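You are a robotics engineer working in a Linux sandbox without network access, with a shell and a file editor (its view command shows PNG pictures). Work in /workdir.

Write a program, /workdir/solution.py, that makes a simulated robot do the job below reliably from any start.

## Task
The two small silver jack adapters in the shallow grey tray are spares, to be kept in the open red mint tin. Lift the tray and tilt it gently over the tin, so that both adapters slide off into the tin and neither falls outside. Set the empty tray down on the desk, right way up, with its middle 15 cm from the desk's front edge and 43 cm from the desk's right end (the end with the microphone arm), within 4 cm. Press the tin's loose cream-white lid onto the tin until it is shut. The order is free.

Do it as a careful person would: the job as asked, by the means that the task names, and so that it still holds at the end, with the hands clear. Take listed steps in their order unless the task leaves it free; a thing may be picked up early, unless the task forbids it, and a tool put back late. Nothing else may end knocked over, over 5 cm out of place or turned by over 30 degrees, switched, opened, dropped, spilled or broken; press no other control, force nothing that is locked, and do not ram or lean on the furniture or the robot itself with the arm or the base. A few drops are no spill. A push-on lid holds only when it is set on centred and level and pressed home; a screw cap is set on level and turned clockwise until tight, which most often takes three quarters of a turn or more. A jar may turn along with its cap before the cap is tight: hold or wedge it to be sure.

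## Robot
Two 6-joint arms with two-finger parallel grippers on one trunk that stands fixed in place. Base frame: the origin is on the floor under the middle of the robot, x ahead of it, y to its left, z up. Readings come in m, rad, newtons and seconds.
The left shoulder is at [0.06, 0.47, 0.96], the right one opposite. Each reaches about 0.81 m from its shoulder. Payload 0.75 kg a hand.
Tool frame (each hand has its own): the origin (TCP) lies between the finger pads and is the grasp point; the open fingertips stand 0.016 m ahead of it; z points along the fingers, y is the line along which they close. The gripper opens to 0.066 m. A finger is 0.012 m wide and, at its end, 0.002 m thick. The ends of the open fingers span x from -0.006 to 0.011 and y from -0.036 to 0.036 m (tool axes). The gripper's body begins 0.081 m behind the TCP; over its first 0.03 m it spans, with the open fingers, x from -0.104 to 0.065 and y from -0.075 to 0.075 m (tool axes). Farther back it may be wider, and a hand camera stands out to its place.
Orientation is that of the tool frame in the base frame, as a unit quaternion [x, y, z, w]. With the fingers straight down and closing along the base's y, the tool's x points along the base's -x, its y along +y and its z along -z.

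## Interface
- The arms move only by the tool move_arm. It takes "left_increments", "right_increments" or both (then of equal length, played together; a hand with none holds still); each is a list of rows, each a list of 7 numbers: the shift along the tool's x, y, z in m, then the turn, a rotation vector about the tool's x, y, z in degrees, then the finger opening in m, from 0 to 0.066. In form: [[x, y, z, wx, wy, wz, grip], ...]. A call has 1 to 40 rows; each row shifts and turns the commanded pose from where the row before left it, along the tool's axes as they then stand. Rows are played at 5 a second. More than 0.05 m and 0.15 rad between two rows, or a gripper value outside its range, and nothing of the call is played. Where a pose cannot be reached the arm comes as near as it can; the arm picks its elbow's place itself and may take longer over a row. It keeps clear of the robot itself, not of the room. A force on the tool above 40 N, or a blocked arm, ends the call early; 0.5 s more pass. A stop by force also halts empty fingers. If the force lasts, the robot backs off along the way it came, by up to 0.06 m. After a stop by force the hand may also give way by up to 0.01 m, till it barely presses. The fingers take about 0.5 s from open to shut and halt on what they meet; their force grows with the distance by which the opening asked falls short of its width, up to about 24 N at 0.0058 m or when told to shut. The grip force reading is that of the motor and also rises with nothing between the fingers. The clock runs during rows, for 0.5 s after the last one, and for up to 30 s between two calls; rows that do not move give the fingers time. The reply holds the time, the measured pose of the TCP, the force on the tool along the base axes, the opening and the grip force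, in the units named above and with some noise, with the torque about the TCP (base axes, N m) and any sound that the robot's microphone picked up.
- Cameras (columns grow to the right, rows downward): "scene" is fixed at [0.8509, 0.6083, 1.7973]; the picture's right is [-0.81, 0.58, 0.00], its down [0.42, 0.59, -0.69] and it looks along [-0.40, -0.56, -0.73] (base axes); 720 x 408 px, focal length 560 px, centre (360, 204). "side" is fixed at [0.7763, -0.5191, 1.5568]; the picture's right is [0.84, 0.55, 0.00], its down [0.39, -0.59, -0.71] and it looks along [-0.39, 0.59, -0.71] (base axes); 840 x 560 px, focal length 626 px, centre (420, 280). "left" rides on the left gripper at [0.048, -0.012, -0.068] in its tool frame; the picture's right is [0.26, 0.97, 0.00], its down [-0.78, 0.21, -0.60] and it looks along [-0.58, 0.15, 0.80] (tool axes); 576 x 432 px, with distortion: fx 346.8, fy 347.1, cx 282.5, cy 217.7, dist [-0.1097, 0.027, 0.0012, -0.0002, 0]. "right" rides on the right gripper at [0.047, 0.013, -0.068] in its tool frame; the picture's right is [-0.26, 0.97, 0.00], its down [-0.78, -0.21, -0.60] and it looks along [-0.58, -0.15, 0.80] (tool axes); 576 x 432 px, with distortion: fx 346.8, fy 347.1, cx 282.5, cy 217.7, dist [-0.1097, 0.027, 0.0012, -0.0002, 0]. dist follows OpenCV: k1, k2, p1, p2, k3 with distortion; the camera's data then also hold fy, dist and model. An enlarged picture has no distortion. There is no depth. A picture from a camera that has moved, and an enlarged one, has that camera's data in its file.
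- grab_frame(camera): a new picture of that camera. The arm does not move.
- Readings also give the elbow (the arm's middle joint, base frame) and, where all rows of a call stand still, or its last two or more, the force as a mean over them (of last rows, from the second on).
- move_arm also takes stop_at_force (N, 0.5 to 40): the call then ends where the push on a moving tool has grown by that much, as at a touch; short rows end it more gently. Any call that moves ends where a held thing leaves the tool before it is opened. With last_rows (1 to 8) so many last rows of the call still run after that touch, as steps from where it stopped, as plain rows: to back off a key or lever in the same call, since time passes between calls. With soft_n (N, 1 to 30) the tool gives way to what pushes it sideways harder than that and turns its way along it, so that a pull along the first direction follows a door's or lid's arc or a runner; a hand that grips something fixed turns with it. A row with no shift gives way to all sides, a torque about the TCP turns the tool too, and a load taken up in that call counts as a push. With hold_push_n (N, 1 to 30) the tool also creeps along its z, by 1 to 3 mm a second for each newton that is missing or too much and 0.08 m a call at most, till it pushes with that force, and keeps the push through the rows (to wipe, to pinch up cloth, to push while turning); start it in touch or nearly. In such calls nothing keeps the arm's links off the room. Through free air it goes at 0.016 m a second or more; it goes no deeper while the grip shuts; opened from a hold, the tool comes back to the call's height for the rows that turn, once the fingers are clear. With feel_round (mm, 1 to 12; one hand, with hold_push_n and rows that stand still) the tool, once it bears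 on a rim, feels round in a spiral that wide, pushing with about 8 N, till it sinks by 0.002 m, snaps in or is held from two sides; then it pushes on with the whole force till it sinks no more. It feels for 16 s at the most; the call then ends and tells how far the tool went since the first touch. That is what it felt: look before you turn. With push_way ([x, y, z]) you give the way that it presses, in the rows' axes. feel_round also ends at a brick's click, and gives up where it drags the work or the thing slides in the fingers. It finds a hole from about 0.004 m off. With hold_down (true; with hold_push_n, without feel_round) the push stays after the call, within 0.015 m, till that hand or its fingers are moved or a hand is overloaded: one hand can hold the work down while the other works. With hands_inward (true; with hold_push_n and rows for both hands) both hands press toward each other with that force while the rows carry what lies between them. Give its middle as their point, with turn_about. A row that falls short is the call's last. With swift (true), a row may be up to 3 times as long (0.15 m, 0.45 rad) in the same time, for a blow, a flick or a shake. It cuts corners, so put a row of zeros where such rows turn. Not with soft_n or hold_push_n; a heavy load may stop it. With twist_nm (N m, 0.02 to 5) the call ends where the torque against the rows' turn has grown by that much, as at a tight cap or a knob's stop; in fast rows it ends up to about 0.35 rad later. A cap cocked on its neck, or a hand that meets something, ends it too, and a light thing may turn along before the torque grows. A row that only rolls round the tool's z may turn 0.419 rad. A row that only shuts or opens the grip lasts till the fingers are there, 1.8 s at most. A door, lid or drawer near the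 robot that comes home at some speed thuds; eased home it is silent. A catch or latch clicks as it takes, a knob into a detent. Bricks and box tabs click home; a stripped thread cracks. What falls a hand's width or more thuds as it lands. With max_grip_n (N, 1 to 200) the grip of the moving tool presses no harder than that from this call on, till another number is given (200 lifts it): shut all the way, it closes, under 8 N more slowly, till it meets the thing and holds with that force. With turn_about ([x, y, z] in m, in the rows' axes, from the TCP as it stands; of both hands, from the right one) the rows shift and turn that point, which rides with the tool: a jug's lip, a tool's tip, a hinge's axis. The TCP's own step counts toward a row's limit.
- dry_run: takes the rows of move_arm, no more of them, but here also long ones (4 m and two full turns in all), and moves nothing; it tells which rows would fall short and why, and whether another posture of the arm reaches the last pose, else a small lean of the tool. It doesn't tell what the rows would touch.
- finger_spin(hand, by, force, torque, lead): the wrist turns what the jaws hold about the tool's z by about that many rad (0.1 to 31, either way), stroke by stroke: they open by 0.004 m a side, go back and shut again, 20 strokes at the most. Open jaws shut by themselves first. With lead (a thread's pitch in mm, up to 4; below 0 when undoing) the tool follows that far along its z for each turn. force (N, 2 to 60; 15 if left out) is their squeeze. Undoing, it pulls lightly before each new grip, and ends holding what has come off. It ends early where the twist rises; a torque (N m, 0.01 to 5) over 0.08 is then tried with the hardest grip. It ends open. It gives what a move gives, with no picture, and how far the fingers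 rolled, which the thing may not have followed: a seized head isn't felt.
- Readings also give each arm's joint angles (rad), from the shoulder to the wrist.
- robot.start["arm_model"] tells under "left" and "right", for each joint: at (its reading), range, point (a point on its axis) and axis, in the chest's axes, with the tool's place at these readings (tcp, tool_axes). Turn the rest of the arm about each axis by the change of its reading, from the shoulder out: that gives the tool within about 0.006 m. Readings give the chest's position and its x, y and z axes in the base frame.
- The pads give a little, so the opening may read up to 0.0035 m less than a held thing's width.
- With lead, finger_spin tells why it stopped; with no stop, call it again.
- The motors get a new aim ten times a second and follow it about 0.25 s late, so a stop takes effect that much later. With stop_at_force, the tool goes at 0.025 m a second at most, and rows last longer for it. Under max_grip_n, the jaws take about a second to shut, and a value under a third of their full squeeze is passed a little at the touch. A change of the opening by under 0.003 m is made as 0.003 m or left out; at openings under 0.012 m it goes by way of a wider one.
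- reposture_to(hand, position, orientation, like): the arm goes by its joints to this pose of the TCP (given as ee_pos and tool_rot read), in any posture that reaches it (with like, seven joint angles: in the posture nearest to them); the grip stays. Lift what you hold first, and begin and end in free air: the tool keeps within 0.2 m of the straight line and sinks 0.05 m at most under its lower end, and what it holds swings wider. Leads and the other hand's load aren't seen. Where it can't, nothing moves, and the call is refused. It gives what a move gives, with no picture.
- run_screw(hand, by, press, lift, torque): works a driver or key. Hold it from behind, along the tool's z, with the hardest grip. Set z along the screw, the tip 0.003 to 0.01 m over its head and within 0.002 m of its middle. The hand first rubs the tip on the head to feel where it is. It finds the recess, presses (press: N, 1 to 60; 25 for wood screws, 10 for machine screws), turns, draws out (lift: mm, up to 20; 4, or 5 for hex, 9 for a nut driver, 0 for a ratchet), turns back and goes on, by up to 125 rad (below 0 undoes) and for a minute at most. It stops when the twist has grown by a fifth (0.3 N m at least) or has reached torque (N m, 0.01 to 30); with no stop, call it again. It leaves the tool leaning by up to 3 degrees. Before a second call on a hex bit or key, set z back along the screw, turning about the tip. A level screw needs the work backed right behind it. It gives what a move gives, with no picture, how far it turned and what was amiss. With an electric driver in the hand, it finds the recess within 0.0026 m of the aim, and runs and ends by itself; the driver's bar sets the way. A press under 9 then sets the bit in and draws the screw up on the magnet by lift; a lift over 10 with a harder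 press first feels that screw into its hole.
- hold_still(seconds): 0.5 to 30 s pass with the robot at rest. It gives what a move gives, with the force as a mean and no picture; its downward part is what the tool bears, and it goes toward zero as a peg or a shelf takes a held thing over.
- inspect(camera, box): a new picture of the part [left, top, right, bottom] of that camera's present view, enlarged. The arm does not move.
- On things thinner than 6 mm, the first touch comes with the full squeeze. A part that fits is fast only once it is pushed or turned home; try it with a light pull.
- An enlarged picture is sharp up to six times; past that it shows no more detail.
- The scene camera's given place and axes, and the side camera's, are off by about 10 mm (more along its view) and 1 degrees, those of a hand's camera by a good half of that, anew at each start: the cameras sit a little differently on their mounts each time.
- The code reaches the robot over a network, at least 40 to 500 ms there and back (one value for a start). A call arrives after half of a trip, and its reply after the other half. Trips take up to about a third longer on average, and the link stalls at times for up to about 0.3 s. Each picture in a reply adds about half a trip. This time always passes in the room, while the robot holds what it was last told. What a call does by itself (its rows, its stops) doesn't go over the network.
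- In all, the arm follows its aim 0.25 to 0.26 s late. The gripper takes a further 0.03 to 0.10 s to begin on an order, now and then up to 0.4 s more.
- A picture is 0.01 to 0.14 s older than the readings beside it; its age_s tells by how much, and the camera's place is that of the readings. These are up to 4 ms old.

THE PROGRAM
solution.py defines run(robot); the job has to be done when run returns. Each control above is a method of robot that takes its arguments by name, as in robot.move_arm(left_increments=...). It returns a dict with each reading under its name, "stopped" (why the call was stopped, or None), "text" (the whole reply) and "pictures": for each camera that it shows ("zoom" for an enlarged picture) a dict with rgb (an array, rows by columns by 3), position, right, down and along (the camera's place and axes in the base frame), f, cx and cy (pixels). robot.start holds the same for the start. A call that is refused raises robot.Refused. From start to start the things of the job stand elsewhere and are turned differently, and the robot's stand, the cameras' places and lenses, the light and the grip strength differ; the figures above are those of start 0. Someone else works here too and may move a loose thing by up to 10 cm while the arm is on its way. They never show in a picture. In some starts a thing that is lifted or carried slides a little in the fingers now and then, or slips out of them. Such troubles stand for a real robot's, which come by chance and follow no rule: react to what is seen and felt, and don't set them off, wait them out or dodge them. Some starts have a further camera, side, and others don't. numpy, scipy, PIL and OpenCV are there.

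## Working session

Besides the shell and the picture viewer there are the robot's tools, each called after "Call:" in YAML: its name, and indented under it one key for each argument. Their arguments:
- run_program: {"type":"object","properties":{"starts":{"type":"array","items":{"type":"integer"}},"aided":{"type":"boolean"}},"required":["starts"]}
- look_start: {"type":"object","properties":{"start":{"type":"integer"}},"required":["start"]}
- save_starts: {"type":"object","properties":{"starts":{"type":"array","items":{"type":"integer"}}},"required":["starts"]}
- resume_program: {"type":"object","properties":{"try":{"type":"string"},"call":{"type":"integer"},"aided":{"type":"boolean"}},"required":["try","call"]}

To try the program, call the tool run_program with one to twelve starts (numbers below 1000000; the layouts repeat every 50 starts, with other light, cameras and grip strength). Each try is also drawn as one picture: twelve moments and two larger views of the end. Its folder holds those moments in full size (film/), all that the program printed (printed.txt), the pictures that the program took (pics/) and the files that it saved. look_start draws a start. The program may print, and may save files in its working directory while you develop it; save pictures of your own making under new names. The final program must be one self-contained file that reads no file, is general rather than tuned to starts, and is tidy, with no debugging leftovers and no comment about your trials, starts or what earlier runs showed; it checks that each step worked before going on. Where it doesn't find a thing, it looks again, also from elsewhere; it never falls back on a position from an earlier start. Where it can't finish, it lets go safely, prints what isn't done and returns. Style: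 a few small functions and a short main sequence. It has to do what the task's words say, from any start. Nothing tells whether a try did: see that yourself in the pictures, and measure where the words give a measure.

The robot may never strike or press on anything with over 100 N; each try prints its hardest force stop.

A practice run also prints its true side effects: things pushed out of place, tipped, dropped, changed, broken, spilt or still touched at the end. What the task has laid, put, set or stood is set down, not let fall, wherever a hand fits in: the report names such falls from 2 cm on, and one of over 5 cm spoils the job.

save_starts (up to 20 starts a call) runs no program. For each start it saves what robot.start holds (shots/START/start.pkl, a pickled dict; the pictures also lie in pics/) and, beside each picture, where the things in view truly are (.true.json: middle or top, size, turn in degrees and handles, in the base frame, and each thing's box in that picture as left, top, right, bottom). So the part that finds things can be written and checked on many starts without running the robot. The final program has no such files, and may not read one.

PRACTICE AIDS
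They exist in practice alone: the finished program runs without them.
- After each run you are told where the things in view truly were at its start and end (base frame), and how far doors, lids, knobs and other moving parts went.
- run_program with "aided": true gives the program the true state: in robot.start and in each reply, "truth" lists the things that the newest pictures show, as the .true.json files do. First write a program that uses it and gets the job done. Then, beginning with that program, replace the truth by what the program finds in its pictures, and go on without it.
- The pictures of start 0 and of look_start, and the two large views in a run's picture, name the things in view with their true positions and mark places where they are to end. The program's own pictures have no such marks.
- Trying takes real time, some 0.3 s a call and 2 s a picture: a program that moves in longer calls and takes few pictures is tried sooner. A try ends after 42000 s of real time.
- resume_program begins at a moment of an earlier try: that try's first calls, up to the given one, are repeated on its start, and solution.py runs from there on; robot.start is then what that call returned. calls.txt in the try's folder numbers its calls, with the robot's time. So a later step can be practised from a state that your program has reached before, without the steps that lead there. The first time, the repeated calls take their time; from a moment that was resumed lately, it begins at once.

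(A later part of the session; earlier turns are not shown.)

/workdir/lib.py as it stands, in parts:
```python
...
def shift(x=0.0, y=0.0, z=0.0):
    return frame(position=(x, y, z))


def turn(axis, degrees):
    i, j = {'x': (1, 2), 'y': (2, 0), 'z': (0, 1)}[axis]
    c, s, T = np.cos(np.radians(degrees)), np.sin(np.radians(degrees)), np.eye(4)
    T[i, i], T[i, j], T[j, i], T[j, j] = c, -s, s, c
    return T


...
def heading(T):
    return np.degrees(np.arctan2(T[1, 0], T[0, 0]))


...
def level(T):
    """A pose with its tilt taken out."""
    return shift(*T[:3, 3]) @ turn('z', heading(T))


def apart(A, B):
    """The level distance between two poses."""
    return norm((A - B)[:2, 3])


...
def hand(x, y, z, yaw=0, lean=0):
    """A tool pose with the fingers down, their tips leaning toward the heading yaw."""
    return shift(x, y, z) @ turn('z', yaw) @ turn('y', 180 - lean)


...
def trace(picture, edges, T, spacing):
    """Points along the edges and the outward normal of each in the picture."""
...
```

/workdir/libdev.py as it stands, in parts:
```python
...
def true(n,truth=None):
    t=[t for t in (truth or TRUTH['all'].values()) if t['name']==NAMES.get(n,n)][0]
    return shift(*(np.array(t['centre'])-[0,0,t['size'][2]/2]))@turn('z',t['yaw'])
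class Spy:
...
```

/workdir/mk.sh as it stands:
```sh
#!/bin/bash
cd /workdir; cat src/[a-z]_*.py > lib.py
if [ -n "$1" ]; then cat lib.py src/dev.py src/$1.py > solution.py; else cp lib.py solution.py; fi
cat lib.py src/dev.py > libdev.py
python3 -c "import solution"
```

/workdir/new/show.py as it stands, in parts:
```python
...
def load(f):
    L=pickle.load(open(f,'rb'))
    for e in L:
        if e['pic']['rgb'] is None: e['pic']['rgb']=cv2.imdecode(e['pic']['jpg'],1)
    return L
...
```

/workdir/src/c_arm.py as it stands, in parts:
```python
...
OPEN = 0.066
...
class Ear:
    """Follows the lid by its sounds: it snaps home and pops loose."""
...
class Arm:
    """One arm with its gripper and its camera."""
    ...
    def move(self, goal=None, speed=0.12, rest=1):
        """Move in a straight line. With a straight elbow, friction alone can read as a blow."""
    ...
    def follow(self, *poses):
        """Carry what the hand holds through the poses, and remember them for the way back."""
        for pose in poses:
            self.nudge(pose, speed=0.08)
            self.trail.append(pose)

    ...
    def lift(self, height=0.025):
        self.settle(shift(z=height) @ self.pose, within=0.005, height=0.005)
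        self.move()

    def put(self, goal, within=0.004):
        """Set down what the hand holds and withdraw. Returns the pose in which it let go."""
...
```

```bash
cd /workdir; for r in 076_start302 076_start314; do echo == $r; grep -E " tin | lid |TROUBLE|STEP|took|grip" runs/$r/trace.txt | grep -vE "watch_tin|set_lid|POUR" | cut -c1-130; done
```

```text
== 076_start302
26 #9 search lid 0.99 376,101,780/4,1,90 G 13,-4,-20 E -23,1,-20/0
30 #11 search tin 0.94 490,24,773/1,-1,-102 G 25,-3,-27 E -19,6,-27/0
33 #12 examine lid 0.99 397,104,793/3,2,93 G 8,-3,-7 E -3,4,-7/3
33 ==== STEP survey True [('tin', '509,19,800', 78), ('lid', '400,100,800', -90)]
53 grip right 0.0022
53 took tray right lean 20 to 393,-289,800/0,0,65
77 #19 examine tin 0.83 506,18,793/-2,-3,-100 G -6,3,-7 E -2,1,-7/2
81 #20 examine tin 0.97 515,32,799/-3,-0,81 G -12,-13,-1 E 4,13,-1/3
83 #21 take tin 0.31 542,43,806/-3,0,81 G 27,10,8 E -18,-14,6/-1
83 take TROUBLE the tin is not seen where it should be
92 #24 examine tin 0.93 563,72,801/3,-0,-96 G -24,-24,1 E 3,15,1/2
95 #25 examine tin 0.91 564,70,802/-3,0,84 G -26,-26,2 E 4,13,2/2
97 #26 take tin 0.86 567,63,801/-4,-0,83 G 3,-6,-1 E 6,7,1/1
100 #27 close_in tin 0.89 565,63,801/-4,-0,83 G -1,0,0 E 5,7,1/1
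106 grip right 0.0019
106 took tin right lean 50 to 430,-10,800/0,0,85
128 #28 examine tin 0.89 418,-22,795/3,3,73 G -9,9,-5 E -1,0,-5/2
132 #29 pour tin 0.95 426,-6,799/2,1,-106 G -11,-14,-1 E 4,15,-1/3
149 grip right 0.0022
149 took tray right lean 25 to 460,-34,947/-65,0,73
246 #55 look_into_tin tin 0.96 430,-18,794/-3,0,71 G 12,4,-6 E 6,3,-6/2
248 ==== STEP fill_tin True [('tin', '422,-21,800', 69), ('lid', '400,100,800', -90)]
252 ==== STEP place_tray True [('tin', '422,-21,800', 69), ('lid', '400,100,800', -90)]
256 #59 examine tin 0.89 418,-22,794/-3,-3,-108 G -6,6,-6 E -2,1,-6/3
260 #60 examine tin 0.96 427,-6,798/-2,-1,72 G -12,-12,-2 E 3,14,-2/3
262 #61 take tin 0.95 426,-13,796/-2,-0,72 G -1,-6,-3 E 3,8,-4/3
268 #62 close_in tin 0.88 426,-13,796/-3,-1,72 G 0,-0,-0 E 3,8,-5/3
272 grip right 0.049
272 took tin right lean 20 to 430,-10,800/0,0,85
292 #63 examine tin 0.94 426,-18,794/3,3,84 G -7,4,-6 E -1,1,-6/2
295 #64 examine lid 0.99 397,103,794/3,2,93 G 6,-4,-6 E -2,4,-6/3
297 #65 take lid 0.92 404,93,806/-3,-4,-88 G 6,-11,12 E 4,-7,6/2
304 grip left 0.0518
304 took lid left lean 30 to 426,-18,895/0,0,-96
364 ==== STEP shut_tin True [('tin', '428,-15,800', 81), ('lid', '428,-15,870', -99)]
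368 #77 examine lid 0.99 429,-3,870/-3,-0,84 G 2,1,-0 E 1,12,-0/3
372 #78 examine lid 0.95 421,-13,867/3,2,83 G 4,-4,-3 E -7,2,-3/2
374 #79 take lid 0.91 429,-17,881/3,5,82 G 8,-4,14 E 2,-2,11/1
377 #80 close_in lid 0.81 430,-20,880/3,4,82 G 1,-3,-0 E 2,-5,10/1
380 grip left 0.0518
380 took lid left lean 40 to 547,67,870/0,0,94
400 #81 examine lid 0.97 544,80,872/-3,1,95 G -1,-2,2 E -1,10,2/2
400 ==== STEP return_tin True [('tin', '544,70,800', 92), ('lid', '544,70,870', -87)]
== 076_start314
26 #9 search lid 1.00 443,142,787/0,2,91 G 14,1,-13 E -7,-8,-13/1
30 #11 search tin 0.85 554,49,784/-0,2,86 G 14,-2,-16 E -3,-6,-16/2
33 #12 examine lid 0.96 453,144,799/-0,2,92 G 1,-1,-1 E 3,-6,-1/2
33 ==== STEP survey True [('tin', '557,56,800', -96), ('lid', '450,150,800', -90)]
54 grip right 0.0023
54 took tray right lean 20 to 440,-254,800/0,0,65
78 #19 examine tin 0.75 562,47,799/1,-2,-94 G -12,7,-1 E 5,-8,-1/2
80 #20 take tin 0.14 573,37,793/-1,3,86 G 10,-10,-6 E -51,-50,-7/2
80 take TROUBLE the tin is not seen where it should be
90 #23 examine tin 0.76 628,83,798/1,-2,-94 G -36,15,-2 E 4,-5,-2/2
93 #24 examine tin 0.69 629,83,801/-2,2,86 G -20,12,1 E 5,-4,1/2
95 #25 take tin 0.85 628,84,800/-2,3,86 G -1,1,-1 E 4,-4,-0/2
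98 #26 close_in tin 0.84 627,85,800/-1,3,86 G -1,1,-0 E 4,-3,-0/2
101 grip left 0.0025
101 took tin left lean 50 to 430,-0,800/0,0,85
120 #27 examine tin 0.95 430,-18,799/0,2,87 G -15,18,-1 E 4,-10,-1/2
124 #28 pour tin 0.98 429,-8,791/-2,0,-98 G -4,-4,-9 E 3,-1,-9/-3
141 grip right 0.0023
141 took tray right lean 25 to 474,-21,947/-65,0,87
246 #56 look_into_tin tin 0.97 424,-5,797/2,-0,82 G -6,14,-3 E -1,0,-3/-2
248 ==== STEP fill_tin True [('tin', '427,-5,800', -96), ('lid', '450,150,800', -90)]
252 ==== STEP place_tray True [('tin', '427,-5,800', -96), ('lid', '450,150,800', -90)]
256 #60 examine tin 0.93 429,-17,799/-0,-2,-94 G -10,10,-1 E 2,-11,-1/2
259 #61 examine lid 0.95 453,144,800/-0,2,92 G 0,0,-0 E 3,-6,-0/2
261 #62 take lid 0.98 454,144,799/-0,-2,-87 G 1,-0,-1 E 4,-6,-1/3
270 grip left 0.0521
270 took lid left lean 30 to 429,-17,895/0,0,-94
315 ==== STEP shut_tin True [('tin', '427,-5,800', -95), ('lid', '427,-5,870', -96)]
318 #70 examine lid 0.97 426,-11,871/0,2,86 G 1,1,1 E -1,-6,1/2
321 #71 examine lid 0.97 426,-12,871/0,2,86 G 0,-1,1 E -1,-7,1/2
323 #72 take lid 0.81 430,-9,873/1,3,87 G 4,3,2 E 3,-4,3/3
327 #73 close_in lid 0.79 430,-12,872/1,2,87 G 0,-3,-1 E 3,-7,2/3
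332 grip left 0.0519
332 took lid left lean 50 to 609,96,870/0,0,106
352 #74 examine lid 0.12 631,53,875/2,1,87 G 22,-37,5 E 26,-46,5/-18
353 #75 examine lid 0.13 661,21,852/1,0,87 G 28,-19,-18 E 56,-78,-18/-18
354 #76 examine lid 0.21 501,48,866/0,-0,-7 G 6,-9,-4 E -104,-51,-4/68
355 #77 examine lid 0.79 594,101,879/-2,1,108 G -16,5,9 E -12,2,9/3
355 ==== STEP return_tin True [('tin', '605,99,800', -75), ('lid', '605,99,870', -75)]
```

```bash
cd /workdir; cat > t154.py <<'E'
from show import *
import os
for d in sorted(glob.glob('runs/0[4-9]*_start*')):
    if not os.path.exists(d+'/log.pkl'): continue
    tr=open(d+'/trace.txt').read().splitlines()
    if not any('STEP return_tin' in l for l in tr): continue
    took=[int(l.split()[0]) for l in tr if ' took tin' in l or ' took lid' in l]
    try: L=pickle.load(open(d+'/log.pkl','rb'))
    except Exception: continue
    seq=[(e['call'],true('tin',e['truth'].values())) for e in L if 'call' in e and 'mint tin' in e['truth']]
    if not seq or not took: continue
    O=seq[0][1];M=[T for c,T in seq if c<took[0]][-1];E=seq[-1][1]
    if apart(O,M)>.02:
        w=lambda a:round((a+180)%360-180)
        print(d[5:],'orig',(O[:2,3]*1000).round(),'moved by',((M-O)[:2,3]*1000).round(),round(apart(O,M)*1000),w(heading(M)-heading(O)),'| end-moved',((E-M)[:2,3]*1000).round(),round(apart(E,M)*1000),w(heading(E)-heading(M)),'| end-orig',round(apart(E,O)*1000))
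E
python3 t154.py; cat src/exp21.py
```

```text
043_start8 orig [431.   6.] moved by [-18.  14.] 23 -14 | end-moved [123.  77.] 145 105 | end-orig 139
044_start10 orig [321.  52.] moved by [-16. -65.] 67 2 | end-moved [ -8. -21.] 22 -10 | end-orig 89
046_start11 orig [356.  40.] moved by [ 21. -66.] 69 1 | end-moved [-2.  5.] 5 -8 | end-orig 64
046_start24 orig [517.  72.] moved by [ 55. -61.] 82 1 | end-moved [ 9. -6.] 11 11 | end-orig 93
047_start28 orig [595. 120.] moved by [67. 31.] 74 0 | end-moved [ -7. -11.] 13 1 | end-orig 63
047_start37 orig [521. 104.] moved by [-53.  -6.] 53 -1 | end-moved [ 4. -5.] 6 -2 | end-orig 50
048_start50 orig [623.  44.] moved by [-45. -53.] 70 -2 | end-moved [-7.  6.] 9 -11 | end-orig 70
048_start52 orig [509.  19.] moved by [-88. -22.] 91 -4 | end-moved [  6. -17.] 18 10 | end-orig 91
049_start54 orig [514.  35.] moved by [55. 61.] 82 0 | end-moved [ 15. -10.] 18 -3 | end-orig 87
049_start61 orig [356.  40.] moved by [ 32. -55.] 64 1 | end-moved [-1.  5.] 5 -11 | end-orig 59
049_start69 orig [354.  59.] moved by [-10. -61.] 62 -2 | end-moved [  3. -10.] 10 -1 | end-orig 71
050_start66 orig [359.  52.] moved by [-61. -44.] 75 3 | end-moved [-10.  13.] 16 -3 | end-orig 77
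050_start77 orig [532.  67.] moved by [-51.  -8.] 52 -1 | end-moved [ 2. -1.] 2 2 | end-orig 50
050_start78 orig [595. 120.] moved by [ 4. 90.] 90 0 | end-moved [-4. -6.] 7 2 | end-orig 84
057_start87 orig [521. 104.] moved by [ 16. -48.] 51 0 | end-moved [-10.  46.] 47 0 | end-orig 6
057_start88 orig [547.  79.] moved by [-63. -74.] 97 -2 | end-moved [6. 4.] 7 -3 | end-orig 90
057_start89 orig [392.  32.] moved by [-68. -25.] 72 -3 | end-moved [ 4. -3.] 5 1 | end-orig 70
062_start132 orig [406.  85.] moved by [ 43. -89.] 99 0 | end-moved [-4. -4.] 6 0 | end-orig 101
063_start151 orig [579.   3.] moved by [48. 83.] 96 1 | end-moved [-203.  -90.] 222 61 | end-orig 155
063_start152 orig [509.  19.] moved by [-55. -74.] 92 0 | end-moved [8. 7.] 11 2 | end-orig 82
063_start154 orig [514.  35.] moved by [-17.  83.] 85 -2 | end-moved [ 12. -12.] 17 -2 | end-orig 71
074_start0 orig [623.  44.] moved by [-91. -30.] 96 -1 | end-moved [-2.  3.] 4 1 | end-orig 97
074_start140 orig [408. -95.] moved by [ -1. -60.] 60 -1 | end-moved [12. -2.] 12 1 | end-orig 63
075_start138 orig [547.  79.] moved by [-5. 78.] 78 -1 | end-moved [ 1. -2.] 2 -2 | end-orig 76
075_start44 orig [483. 118.] moved by [-33. -52.] 62 -1 | end-moved [ 2. -3.] 4 -1 | end-orig 63
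076_start302 orig [509.  19.] moved by [49. 38.] 62 4 | end-moved [-14.  13.] 19 10 | end-orig 62
076_start314 orig [557.  56.] moved by [66. 33.] 74 0 | end-moved [-18.  10.] 21 21 | end-orig 64
076_start327 orig [532.  67.] moved by [-61.  -9.] 62 3 | end-moved [2. 1.] 2 0 | end-orig 60

HEIGHT,SPEED=0.012,0.08
def run(robot):
    robot=Spy(robot);robot.start=dict(robot.start,pictures={'left':robot.grab_frame(camera='left')["pictures"]['left']})
    arm=Arm(robot,'left',Ear());arm.opening=0;P=arm.pose;print(arm.width,P[:3,3])
    try:
        arm.lift(HEIGHT);tr(robot,('mint tin',))
        arm.nudge(shift(.19,.044,HEIGHT)@P@turn('z',0),speed=SPEED)
    except Trouble as t: print(str(t)[:70],arm.pose[:3,3])
    robot.hold_still(seconds=1);tr(robot,('mint tin',))
```

```bash
cd /workdir; sed -n 378,383p runs/076_start302/calls.txt | cut -c1-150; cat > src/exp22.py <<'E'

TARGET=0.509,0.019,78
def run(robot):
    robot=Spy(robot);robot.start=dict(robot.start,pictures={'left':robot.grab_frame(camera='left')["pictures"]['left']})
    arm=Arm(robot,'left',Ear());arm.opening=0;P=arm.pose;arm.trail=[P]
    T=level(true('tin',robot.grab_frame(camera='scene')['truth'] + TRUTH['last']))
    G=shift(TARGET[0],TARGET[1],T[2,3])@turn('z',TARGET[2]);G=G@inv(T)@P
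    arm.lift(0.015);arm.follow(shift(z=0.015)@G);arm.put(G,within=0.002)
    arm.opening=OPEN;arm.move(hand(0.24,0.3,1.02,-40,10))
E
./mk.sh exp22
```

```text
378 525.3 s move_arm
379 526.7 s move_arm
380 528.5 s move_arm
381 530.0 s move_arm
382 531.0 s move_arm
383 532.0 s move_arm
```

Call:
resume_program:
  try: "076_start302"
  call: 380
  aided: true

```text
start 302: the program ran to its end; ended at 561 s after 26 calls; force stops 0; side effects: none; picture: runs/077_start302/film.png
truly, at the start (base frame, m): badge blank tray middle [0.4, -0.18, 0.807], turned -90.0 degrees; mint tin middle [0.509, 0.019, 0.835], turned 78.0 degrees; jack adapter middle [0.4, -0.196, 0.809], turned -90.0 degrees; jack adapter middle [0.409, -0.171, 0.809], turned -90.0 degrees; studio desk top [0.42, -0.01, 0.8], turned -90.0 degrees; microphone boom middle [0.422, -0.336, 1.223], turned to 45.0 degrees (shut -5.0, open 45.0); mint tin lid middle [0.4, 0.1, 0.806], turned -90.0 degrees; headphones middle [0.421, 0.344, 0.842], turned -70.0 degrees; gate pedal footswitch middle [0.566, -0.192, 0.847], slid to -0.0 (shut 0.0, open 0.004); chorus pedal footswitch middle [0.596, -0.117, 0.847], slid to -0.0 (shut 0.0, open 0.004)
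truly, at the end (base frame, m): badge blank tray middle [0.378, -0.288, 0.807], turned -113.0 degrees; mint tin middle [0.508, 0.019, 0.835], turned 87.0 degrees; jack adapter middle [0.52, 0.013, 0.808], turned 74.0 degrees; jack adapter middle [0.507, 0.03, 0.808], turned -141.0 degrees; studio desk top [0.42, -0.01, 0.8], turned -90.0 degrees; headphones middle [0.421, 0.344, 0.842], turned -70.0 degrees; microphone boom middle [0.422, -0.336, 1.223], turned to 45.0 degrees (shut -5.0, open 45.0); headphone lead middle [0.396, 0.523, 0.808]; right arrow key middle [0.267, -0.091, 0.678], slid to -0.0 (shut 0.0, open 0.002); microphone arm middle [0.294, -0.629, 0.965], turned to -20.0 degrees (shut -20.0, open 80.0); down arrow key middle [0.267, -0.072, 0.678], slid to -0.0 (shut 0.0, open 0.002); left arrow key middle [0.267, -0.052, 0.678], slid to -0.0 (shut 0.0, open 0.002); gate pedal footswitch middle [0.566, -0.192, 0.847], slid to -0.0 (shut 0.0, open 0.004); space bar middle [0.267, 0.11, 0.678], slid to -0.0 (shut 0.0, open 0.002); mint tin lid middle [0.508, 0.019, 0.876], turned -93.0 degrees; right control key middle [0.267, 0.004, 0.678], slid to -0.0 (shut 0.0, open 0.002)
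truly, parts that move: microphone boom turns from -5 (shut) to 45 (open) degrees: 45 at the start, 45 to 45 on the way, 45 at the end; gate pedal footswitch slides from 0 (shut) to 4 (open) mm: -0 at the start, -0 to -0 on the way, -0 at the end; chorus pedal footswitch slides from 0 (shut) to 4 (open) mm: -0 at the start, -0 to -0 on the way, -0 at the end; microphone arm turns from -20 (shut) to 80 (open) degrees: -20 at the start, -20 to -20 on the way, -20 at the end; monitor controller mono switch turns from 0 (shut) to 38 (open) degrees: -0 at the start, -0 to -0 on the way, -0 at the end; monitor controller mute switch turns from 0 (shut) to 38 (open) degrees: -0 at the start, -0 to -0 on the way, -0 at the end; preamp power switch turns from 0 (shut) to 38 (open) degrees: 38 at the start, 38 to 38 on the way, 38 at the end; preamp phantom switch turns from 0 (shut) to 38 (open) degrees: -0 at the start, -0 to -0 on the way, -0 at the end
```

```bash
cd /workdir; sed -i 's/^TARGET=.*/TARGET=0.478,-0.005,72/' src/exp22.py; ./mk.sh exp22; grep TARGET= solution.py
```

```text
TARGET=0.478,-0.005,72
```

Call:
resume_program:
  try: "076_start302"
  call: 380
  aided: true

```text
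start 302: the program ran to its end; ended at 564 s after 28 calls; force stops 0; side effects: none; picture: runs/078_start302/film.png
truly, at the start (base frame, m): badge blank tray middle [0.4, -0.18, 0.807], turned -90.0 degrees; mint tin middle [0.509, 0.019, 0.835], turned 78.0 degrees; jack adapter middle [0.4, -0.196, 0.809], turned -90.0 degrees; jack adapter middle [0.409, -0.171, 0.809], turned -90.0 degrees; studio desk top [0.42, -0.01, 0.8], turned -90.0 degrees; microphone boom middle [0.422, -0.336, 1.223], turned to 45.0 degrees (shut -5.0, open 45.0); mint tin lid middle [0.4, 0.1, 0.806], turned -90.0 degrees; headphones middle [0.421, 0.344, 0.842], turned -70.0 degrees; gate pedal footswitch middle [0.566, -0.192, 0.847], slid to -0.0 (shut 0.0, open 0.004); chorus pedal footswitch middle [0.596, -0.117, 0.847], slid to -0.0 (shut 0.0, open 0.004)
truly, at the end (base frame, m): badge blank tray middle [0.378, -0.288, 0.807], turned -113.0 degrees; mint tin middle [0.477, -0.004, 0.835], turned 81.0 degrees; studio desk top [0.42, -0.01, 0.8], turned -90.0 degrees; headphones middle [0.421, 0.344, 0.842], turned -70.0 degrees; microphone boom middle [0.422, -0.336, 1.223], turned to 45.0 degrees (shut -5.0, open 45.0); headphone lead middle [0.396, 0.523, 0.808]; right arrow key middle [0.267, -0.091, 0.678], slid to -0.0 (shut 0.0, open 0.002); microphone arm middle [0.294, -0.629, 0.965], turned to -20.0 degrees (shut -20.0, open 80.0); down arrow key middle [0.267, -0.072, 0.678], slid to -0.0 (shut 0.0, open 0.002); left arrow key middle [0.267, -0.052, 0.678], slid to -0.0 (shut 0.0, open 0.002); gate pedal footswitch middle [0.566, -0.192, 0.847], slid to -0.0 (shut 0.0, open 0.004); space bar middle [0.267, 0.11, 0.678], slid to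 -0.0 (shut 0.0, open 0.002); mint tin lid middle [0.477, -0.004, 0.876], turned -98.0 degrees; right control key middle [0.267, 0.004, 0.678], slid to -0.0 (shut 0.0, open 0.002); gate pedal middle [0.6, -0.195, 0.82], turned -95.0 degrees; monitor controller mono switch middle [0.632, 0.355, 0.868], turned to -0.0 degrees (shut 0.0, open 38.0)
truly, parts that move: microphone boom turns from -5 (shut) to 45 (open) degrees: 45 at the start, 45 to 45 on the way, 45 at the end; gate pedal footswitch slides from 0 (shut) to 4 (open) mm: -0 at the start, -0 to -0 on the way, -0 at the end; chorus pedal footswitch slides from 0 (shut) to 4 (open) mm: -0 at the start, -0 to -0 on the way, -0 at the end; keyboard tray slides from 0 (shut) to 260 (open) mm: 0 at the start, 0 to 0 on the way, 0 at the end; chorus pedal level knob turns from 0 (shut) to 270 (open) degrees: 108 at the start, 108 to 108 on the way, 108 at the end; right control key slides from 0 (shut) to 2 (open) mm: -0 at the start, -0 to -0 on the way, -0 at the end; right alt key slides from 0 (shut) to 2 (open) mm: -0 at the start, -0 to -0 on the way, -0 at the end; left arrow key slides from 0 (shut) to 2 (open) mm: -0 at the start, -0 to -0 on the way, -0 at the end
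```

```bash
cd /workdir; sed -i 's/^TARGET=.*/TARGET=0.559,0.057,73/' src/exp22.py; ./mk.sh exp22; grep TARGET= solution.py
```

```text
TARGET=0.559,0.057,73
```

Call:
resume_program:
  try: "076_start302"
  call: 380
  aided: true

```text
start 302: the program crashed; ended at 538 s after 8 calls; force stops 3, the hardest at 52 N; side effects: red tin/cap is still touched; picture: runs/079_start302/film.png
truly, at the start (base frame, m): badge blank tray middle [0.4, -0.18, 0.807], turned -90.0 degrees; mint tin middle [0.509, 0.019, 0.835], turned 78.0 degrees; jack adapter middle [0.4, -0.196, 0.809], turned -90.0 degrees; jack adapter middle [0.409, -0.171, 0.809], turned -90.0 degrees; studio desk top [0.42, -0.01, 0.8], turned -90.0 degrees; microphone boom middle [0.422, -0.336, 1.223], turned to 45.0 degrees (shut -5.0, open 45.0); mint tin lid middle [0.4, 0.1, 0.806], turned -90.0 degrees; headphones middle [0.421, 0.344, 0.842], turned -70.0 degrees; gate pedal footswitch middle [0.566, -0.192, 0.847], slid to -0.0 (shut 0.0, open 0.004); chorus pedal footswitch middle [0.596, -0.117, 0.847], slid to -0.0 (shut 0.0, open 0.004)
truly, at the end (base frame, m): badge blank tray middle [0.378, -0.288, 0.807], turned -113.0 degrees; mint tin middle [0.518, 0.044, 0.837], turned 74.0 degrees; studio desk top [0.42, -0.01, 0.8], turned -90.0 degrees; mint tin lid middle [0.522, 0.043, 0.878], turned -105.0 degrees; pick box lid middle [0.62, -0.035, 0.849], turned -78.0 degrees; pick box middle [0.62, -0.035, 0.823], turned -78.0 degrees; headphones middle [0.729, 0.1, 0.842], turned -90.0 degrees; chorus pedal footswitch middle [0.596, -0.117, 0.847], slid to -0.0 (shut 0.0, open 0.004); chorus pedal middle [0.63, -0.115, 0.82], turned -86.0 degrees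; chorus pedal level knob middle [0.663, -0.098, 0.848], turned to 108.0 degrees (shut 0.0, open 270.0); chorus pedal depth knob middle [0.665, -0.128, 0.848], turned to 108.0 degrees (shut 0.0, open 270.0); keyboard tray middle [0.5, -0.013, 0.649], slid to 0.0 (shut 0.0, open 0.26); gate pedal footswitch middle [0.566, -0.192, 0.847], slid to -0.0 (shut 0.0, open 0.004); gate pedal level knob middle [0.635, -0.183, 0.848], turned to 108.0 degrees (shut 0.0, open 270.0); gate pedal middle [0.6, -0.195, 0.82], turned -95.0 degrees; gate pedal depth knob middle [0.633, -0.213, 0.848], turned to 108.0 degrees (shut 0.0, open 270.0)
truly, parts that move: microphone boom turns from -5 (shut) to 45 (open) degrees: 45 at the start, 45 to 45 on the way, 45 at the end; gate pedal footswitch slides from 0 (shut) to 4 (open) mm: -0 at the start, -0 to -0 on the way, -0 at the end; chorus pedal footswitch slides from 0 (shut) to 4 (open) mm: -0 at the start, -0 to -0 on the way, -0 at the end; keyboard tray slides from 0 (shut) to 260 (open) mm: 0 at the start, 0 to 0 on the way, 0 at the end; chorus pedal level knob turns from 0 (shut) to 270 (open) degrees: 108 at the start, 108 to 108 on the way, 108 at the end; right control key slides from 0 (shut) to 2 (open) mm: -0 at the start, -0 to -0 on the way, -0 at the end; right alt key slides from 0 (shut) to 2 (open) mm: -0 at the start, -0 to -0 on the way, -0 at the end; left arrow key slides from 0 (shut) to 2 (open) mm: -0 at the start, -0 to -0 on the way, -0 at the end
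Traceback (most recent call last):
  File "solution.py", line 1394, in run
    arm.lift(0.015);arm.follow(shift(z=0.015)@G);arm.put(G,within=0.002)
                    ~~~~~~~~~~^^^^^^^^^^^^^^^^^^
  File "solution.py", line 619, in follow
    self.nudge(pose, speed=0.08)
    ~~~~~~~~~~^^^^^^^^^^^^^^^^^^
  File "solution.py", line 614, in nudge
    self.move(tool_pose(self.side, aim + lag), speed=speed, rest=0)
    ~~~~~~~~~^^^^^^^^^^^^^^^^^^^^^^^^^^^^^^^^^^^^^^^^^^^^^^^^^^^^^^
  File "solution.py", line 607, in move
    raise Trouble(f'the {self.side} arm has {stop}')
<run_path>.Trouble: the left arm has stopped in row 3 (left hand): the force on the tool passed its limit at 40 N (the readings are from after the stop); the commanded pose is now the measured one
```

```bash
cd /workdir; grep -E "took|STEP shut" runs/076_start327/trace.txt | tail -3; sed -i 's/^TARGET=.*/TARGET=0.449,0.040,101/' src/exp22.py; ./mk.sh exp22; grep TARGET= solution.py
```

```text
260 took lid left lean 20 to 433,0,895/0,0,-94
314 ==== STEP shut_tin True [('tin', '431,1,800', 85), ('lid', '431,1,870', -95)]
329 took lid left lean 30 to 474,57,870/0,0,-77
TARGET=0.449,0.040,101
```

Call:
resume_program:
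  try: "076_start327"
  call: 329
  aided: true

```text
start 327: the program ran to its end; ended at 468 s after 21 calls; force stops 0; side effects: none; picture: runs/080_start327/film.png
truly, at the start (base frame, m): badge blank tray middle [0.45, -0.13, 0.807], turned -90.0 degrees; mint tin middle [0.532, 0.067, 0.835], turned 98.0 degrees; jack adapter middle [0.45, -0.146, 0.809], turned -90.0 degrees; jack adapter middle [0.459, -0.121, 0.809], turned -90.0 degrees; studio desk top [0.47, 0.04, 0.8], turned -90.0 degrees; microphone boom middle [0.472, -0.286, 1.223], turned to 45.0 degrees (shut -5.0, open 45.0); mint tin lid middle [0.45, 0.15, 0.806], turned -90.0 degrees; headphones middle [0.471, 0.395, 0.842], turned -70.0 degrees; gate pedal footswitch middle [0.616, -0.142, 0.847], slid to -0.0 (shut 0.0, open 0.004)
truly, at the end (base frame, m): badge blank tray middle [0.433, -0.24, 0.807], turned -110.0 degrees; mint tin middle [0.45, 0.039, 0.835], turned 101.0 degrees; jack adapter middle [0.463, 0.048, 0.808], turned 101.0 degrees; jack adapter middle [0.436, 0.031, 0.808], turned 100.0 degrees; studio desk top [0.47, 0.04, 0.8], turned -90.0 degrees; headphones middle [0.471, 0.395, 0.842], turned -70.0 degrees; microphone arm middle [0.345, -0.579, 0.965], turned to -20.0 degrees (shut -20.0, open 80.0); microphone boom middle [0.472, -0.286, 1.223], turned to 45.0 degrees (shut -5.0, open 45.0); mint tin lid middle [0.45, 0.039, 0.876], turned -78.0 degrees; computer mouse middle [0.39, -0.43, 0.679], turned -98.0 degrees; right arrow key middle [0.317, -0.041, 0.678], slid to -0.0 (shut 0.0, open 0.002); computer keyboard middle [0.359, 0.12, 0.667], turned -90.0 degrees; down arrow key middle [0.317, -0.022, 0.678], slid to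 -0.0 (shut 0.0, open 0.002); left arrow key middle [0.317, -0.002, 0.678], slid to -0.0 (shut 0.0, open 0.002); gate pedal footswitch middle [0.616, -0.142, 0.847], slid to -0.0 (shut 0.0, open 0.004); vocal microphone lead middle [0.498, -0.608, 0.824]
truly, parts that move: microphone boom turns from -5 (shut) to 45 (open) degrees: 45 at the start, 45 to 45 on the way, 45 at the end; gate pedal footswitch slides from 0 (shut) to 4 (open) mm: -0 at the start, -0 to -0 on the way, -0 at the end; microphone arm turns from -20 (shut) to 80 (open) degrees: -20 at the start, -20 to -20 on the way, -20 at the end; chorus pedal footswitch slides from 0 (shut) to 4 (open) mm: -0 at the start, -0 to -0 on the way, -0 at the end; preamp power switch turns from 0 (shut) to 38 (open) degrees: 38 at the start, 38 to 38 on the way, 38 at the end; gate pedal depth knob turns from 0 (shut) to 270 (open) degrees: 108 at the start, 108 to 108 on the way, 108 at the end; gate pedal level knob turns from 0 (shut) to 270 (open) degrees: 108 at the start, 108 to 108 on the way, 108 at the end; compressor power switch turns from 0 (shut) to 38 (open) degrees: -0 at the start, -0 to -0 on the way, -0 at the end
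```

```bash
cd /workdir; cat > src/exp23.py <<'E'

def run(robot):
    robot.hold_still(seconds=1)
E
./mk.sh exp23; awk '$1>=76 && $1<=126' runs/076_start302/moves.txt | cut -c1-135 | grep -vE "sink|settle" | head -24
```

```text
78 l park<use<confirm pose 240.7,298.9,1020.7 cmd-pose -1,1,-1 F [7, -9, 4] q [44, -27, 0, 124, 0, 73, 4] lag [-0.3, -0.1, 0.2, 0.5, 0.
79 r examine<confirm<take pose 409.4,-53.0,952.9 cmd-pose 2,1,-1 F [-14, -15, -3] q [50, 25, 0, 77, -1, 57, 3] lag [-0.1, 0.5, -0.6, -0
82 r take<g<carry pose 503.7,5.9,910.3 cmd-pose 3,-0,-0 F [-20, -16, 0] q [40, 45, 0, 59, 32, 48, -57] lag [-0.3, 0.5, -0.8, 0.1, 0.3, 
84 r park<clear<attempt pose 413.9,-63.8,923.2 cmd-pose -1,1,14 F [14, 14, -2] q [49, 27, 0, 80, -1, 54, 3] lag [0.2, -1.7, 0.3, -0.3, 
85 r park<clear<attempt pose 221.3,-277.2,969.7 cmd-pose -1,-3,0 F [9, 10, 1] q [53, -27, 0, 135, -4, 58, 14] lag [-0.2, -0.7, 0.5, 0.1
86 r examine<examine_tray<g pose 271.7,-326.2,928.6 cmd-pose 1,-2,-5 F [-2, 1, 8] q [36, -27, 0, 144, -3, 41, 9] lag [-0.4, 1.2, -0.1, 
90 r examine<confirm<take pose 418.5,-42.9,951.0 cmd-pose 0,1,-3 F [-13, -15, -3] q [50, 27, 0, 75, -1, 55, 3] lag [0.1, 0.5, -0.1, -0.
93 r examine<confirm<take pose 452.0,-11.8,933.1 cmd-pose 4,1,-3 F [-14, -14, -1] q [50, 33, 0, 71, -2, 47, 3] lag [-0.3, 0.6, -0.3, 0.
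96 r take<g<carry pose 526.6,57.7,919.7 cmd-pose 3,-0,-2 F [-21, -17, 1] q [43, 50, 0, 51, 35, 37, -51] lag [-0.2, 0.7, -1.0, 0.1, 0.4,
99 r close_in<take<g pose 534.9,67.0,897.8 cmd-pose 1,2,-0 F [-20, -18, 3] q [43, 55, 0, 47, 34, 35, -50] lag [0.1, 0.2, -0.1, 0.2, -0.
106 r set_fingers<grip<g pose 536.1,66.6,867.0 cmd-pose 3,-2,21 F [19, 16, -1] q [43, 57, 0, 49, 38, 31, -54] lag [-0.2, -2.0, 0.4, -0.
109 r lift<carry<ready_tin pose 537.6,66.1,895.9 cmd-pose 3,1,31 F [9, 8, -7] q [43, 55, 0, 48, 35, 33, -51] lag [-0.1, -2.3, -0.3, 0.2
110 r nudge<follow<carry pose 524.9,58.4,893.4 cmd-pose 0,3,29 F [12, 10, -8] q [43, 51, 0, 56, 39, 30, -55] lag [0.2, -2.3, -0.1, -0.5
111 r nudge<follow<carry pose 399.5,-6.9,899.2 cmd-pose -1,1,16 F [12, 12, -7] q [48, 26, 0, 101, 77, 16, -94] lag [0.1, -1.7, 0.4, 1.1
120 r touch_down<g<put pose 398.6,-6.8,862.9 cmd-pose -2,-2,-9 F [-1, -2, 6] q [48, 30, 0, 102, 95, 16, -113] lag [-0.1, 0.8, 0.2, -0.3
121 r set_fingers<put<carry pose 396.9,-6.2,861.4 cmd-pose 0,-3,-7 F [-4, -4, 5] q [48, 30, 0, 102, 94, 16, -113] lag [-0.3, 0.7, 0.2, 
123 r put<carry<ready_tin pose 390.9,-19.3,897.0 cmd-pose 2,-2,13 F [9, 12, -8] q [48, 24, 0, 104, 77, 16, -95] lag [-0.5, -1.6, 0.1, -
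124 r park<use<ready_tin pose 306.2,-102.7,922.8 cmd-pose 1,2,14 F [2, 0, -9] q [57, 10, 0, 107, -2, 45, 4] lag [0.0, -1.4, -0.8, 0.1, 
125 r park<use<ready_tin pose 217.9,-276.3,969.4 cmd-pose 2,-4,1 F [7, 12, 2] q [54, -28, 0, 136, -4, 58, 15] lag [-1.2, -0.1, -0.1, 0.
126 l examine<ready_tin<pour pose 343.7,80.5,959.2 cmd-pose 1,-3,-1 F [-9, 14, -2] q [54, 14, 0, 94, -1, 52, 3] lag [-0.1, 0.6, -0.8, -
```

Call:
resume_program:
  try: "076_start302"
  call: 92
  aided: true

```text
start 302: the program ran to its end; ended at 150 s after 1 calls; force stops 0; side effects: none; picture: runs/081_start302/film.png
truly, at the start (base frame, m): badge blank tray middle [0.4, -0.18, 0.807], turned -90.0 degrees; mint tin middle [0.509, 0.019, 0.835], turned 78.0 degrees; jack adapter middle [0.4, -0.196, 0.809], turned -90.0 degrees; jack adapter middle [0.409, -0.171, 0.809], turned -90.0 degrees; studio desk top [0.42, -0.01, 0.8], turned -90.0 degrees; microphone boom middle [0.422, -0.336, 1.223], turned to 45.0 degrees (shut -5.0, open 45.0); mint tin lid middle [0.4, 0.1, 0.806], turned -90.0 degrees; headphones middle [0.421, 0.344, 0.842], turned -70.0 degrees; gate pedal footswitch middle [0.566, -0.192, 0.847], slid to -0.0 (shut 0.0, open 0.004); chorus pedal footswitch middle [0.596, -0.117, 0.847], slid to -0.0 (shut 0.0, open 0.004)
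truly, at the end (base frame, m): badge blank tray middle [0.378, -0.301, 0.807], turned -117.0 degrees; mint tin middle [0.558, 0.057, 0.835], turned 82.0 degrees; jack adapter middle [0.371, -0.308, 0.808], turned -115.0 degrees; jack adapter middle [0.391, -0.29, 0.808], turned -117.0 degrees; studio desk top [0.42, -0.01, 0.8], turned -90.0 degrees; mint tin lid middle [0.4, 0.1, 0.806], turned -90.0 degrees; chorus pedal footswitch middle [0.596, -0.117, 0.847], slid to -0.0 (shut 0.0, open 0.004); pick box lid middle [0.62, -0.035, 0.849], turned -78.0 degrees; gate pedal footswitch middle [0.566, -0.192, 0.847], slid to -0.0 (shut 0.0, open 0.004); headphones middle [0.421, 0.344, 0.842], turned -70.0 degrees; pick box middle [0.62, -0.035, 0.823], turned -78.0 degrees; chorus pedal middle [0.63, -0.115, 0.82], turned -86.0 degrees; gate pedal middle [0.6, -0.195, 0.82], turned -95.0 degrees; chorus pedal depth knob middle [0.665, -0.128, 0.848], turned to 108.0 degrees (shut 0.0, open 270.0); keyboard tray middle [0.5, -0.013, 0.649], slid to 0.0 (shut 0.0, open 0.26); headphones middle [0.729, 0.1, 0.842], turned -90.0 degrees
truly, parts that move: microphone boom turns from -5 (shut) to 45 (open) degrees: 45 at the start, 45 to 45 on the way, 45 at the end; gate pedal footswitch slides from 0 (shut) to 4 (open) mm: -0 at the start, -0 to -0 on the way, -0 at the end; chorus pedal footswitch slides from 0 (shut) to 4 (open) mm: -0 at the start, -0 to -0 on the way, -0 at the end; microphone arm turns from -20 (shut) to 80 (open) degrees: -20 at the start, -20 to -20 on the way, -20 at the end; monitor controller mono switch turns from 0 (shut) to 38 (open) degrees: -0 at the start, -0 to -0 on the way, -0 at the end; monitor controller mute switch turns from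 0 (shut) to 38 (open) degrees: -0 at the start, -0 to -0 on the way, -0 at the end; preamp power switch turns from 0 (shut) to 38 (open) degrees: 38 at the start, 38 to 38 on the way, 38 at the end; preamp phantom switch turns from 0 (shut) to 38 (open) degrees: -0 at the start, -0 to -0 on the way, -0 at the end
```

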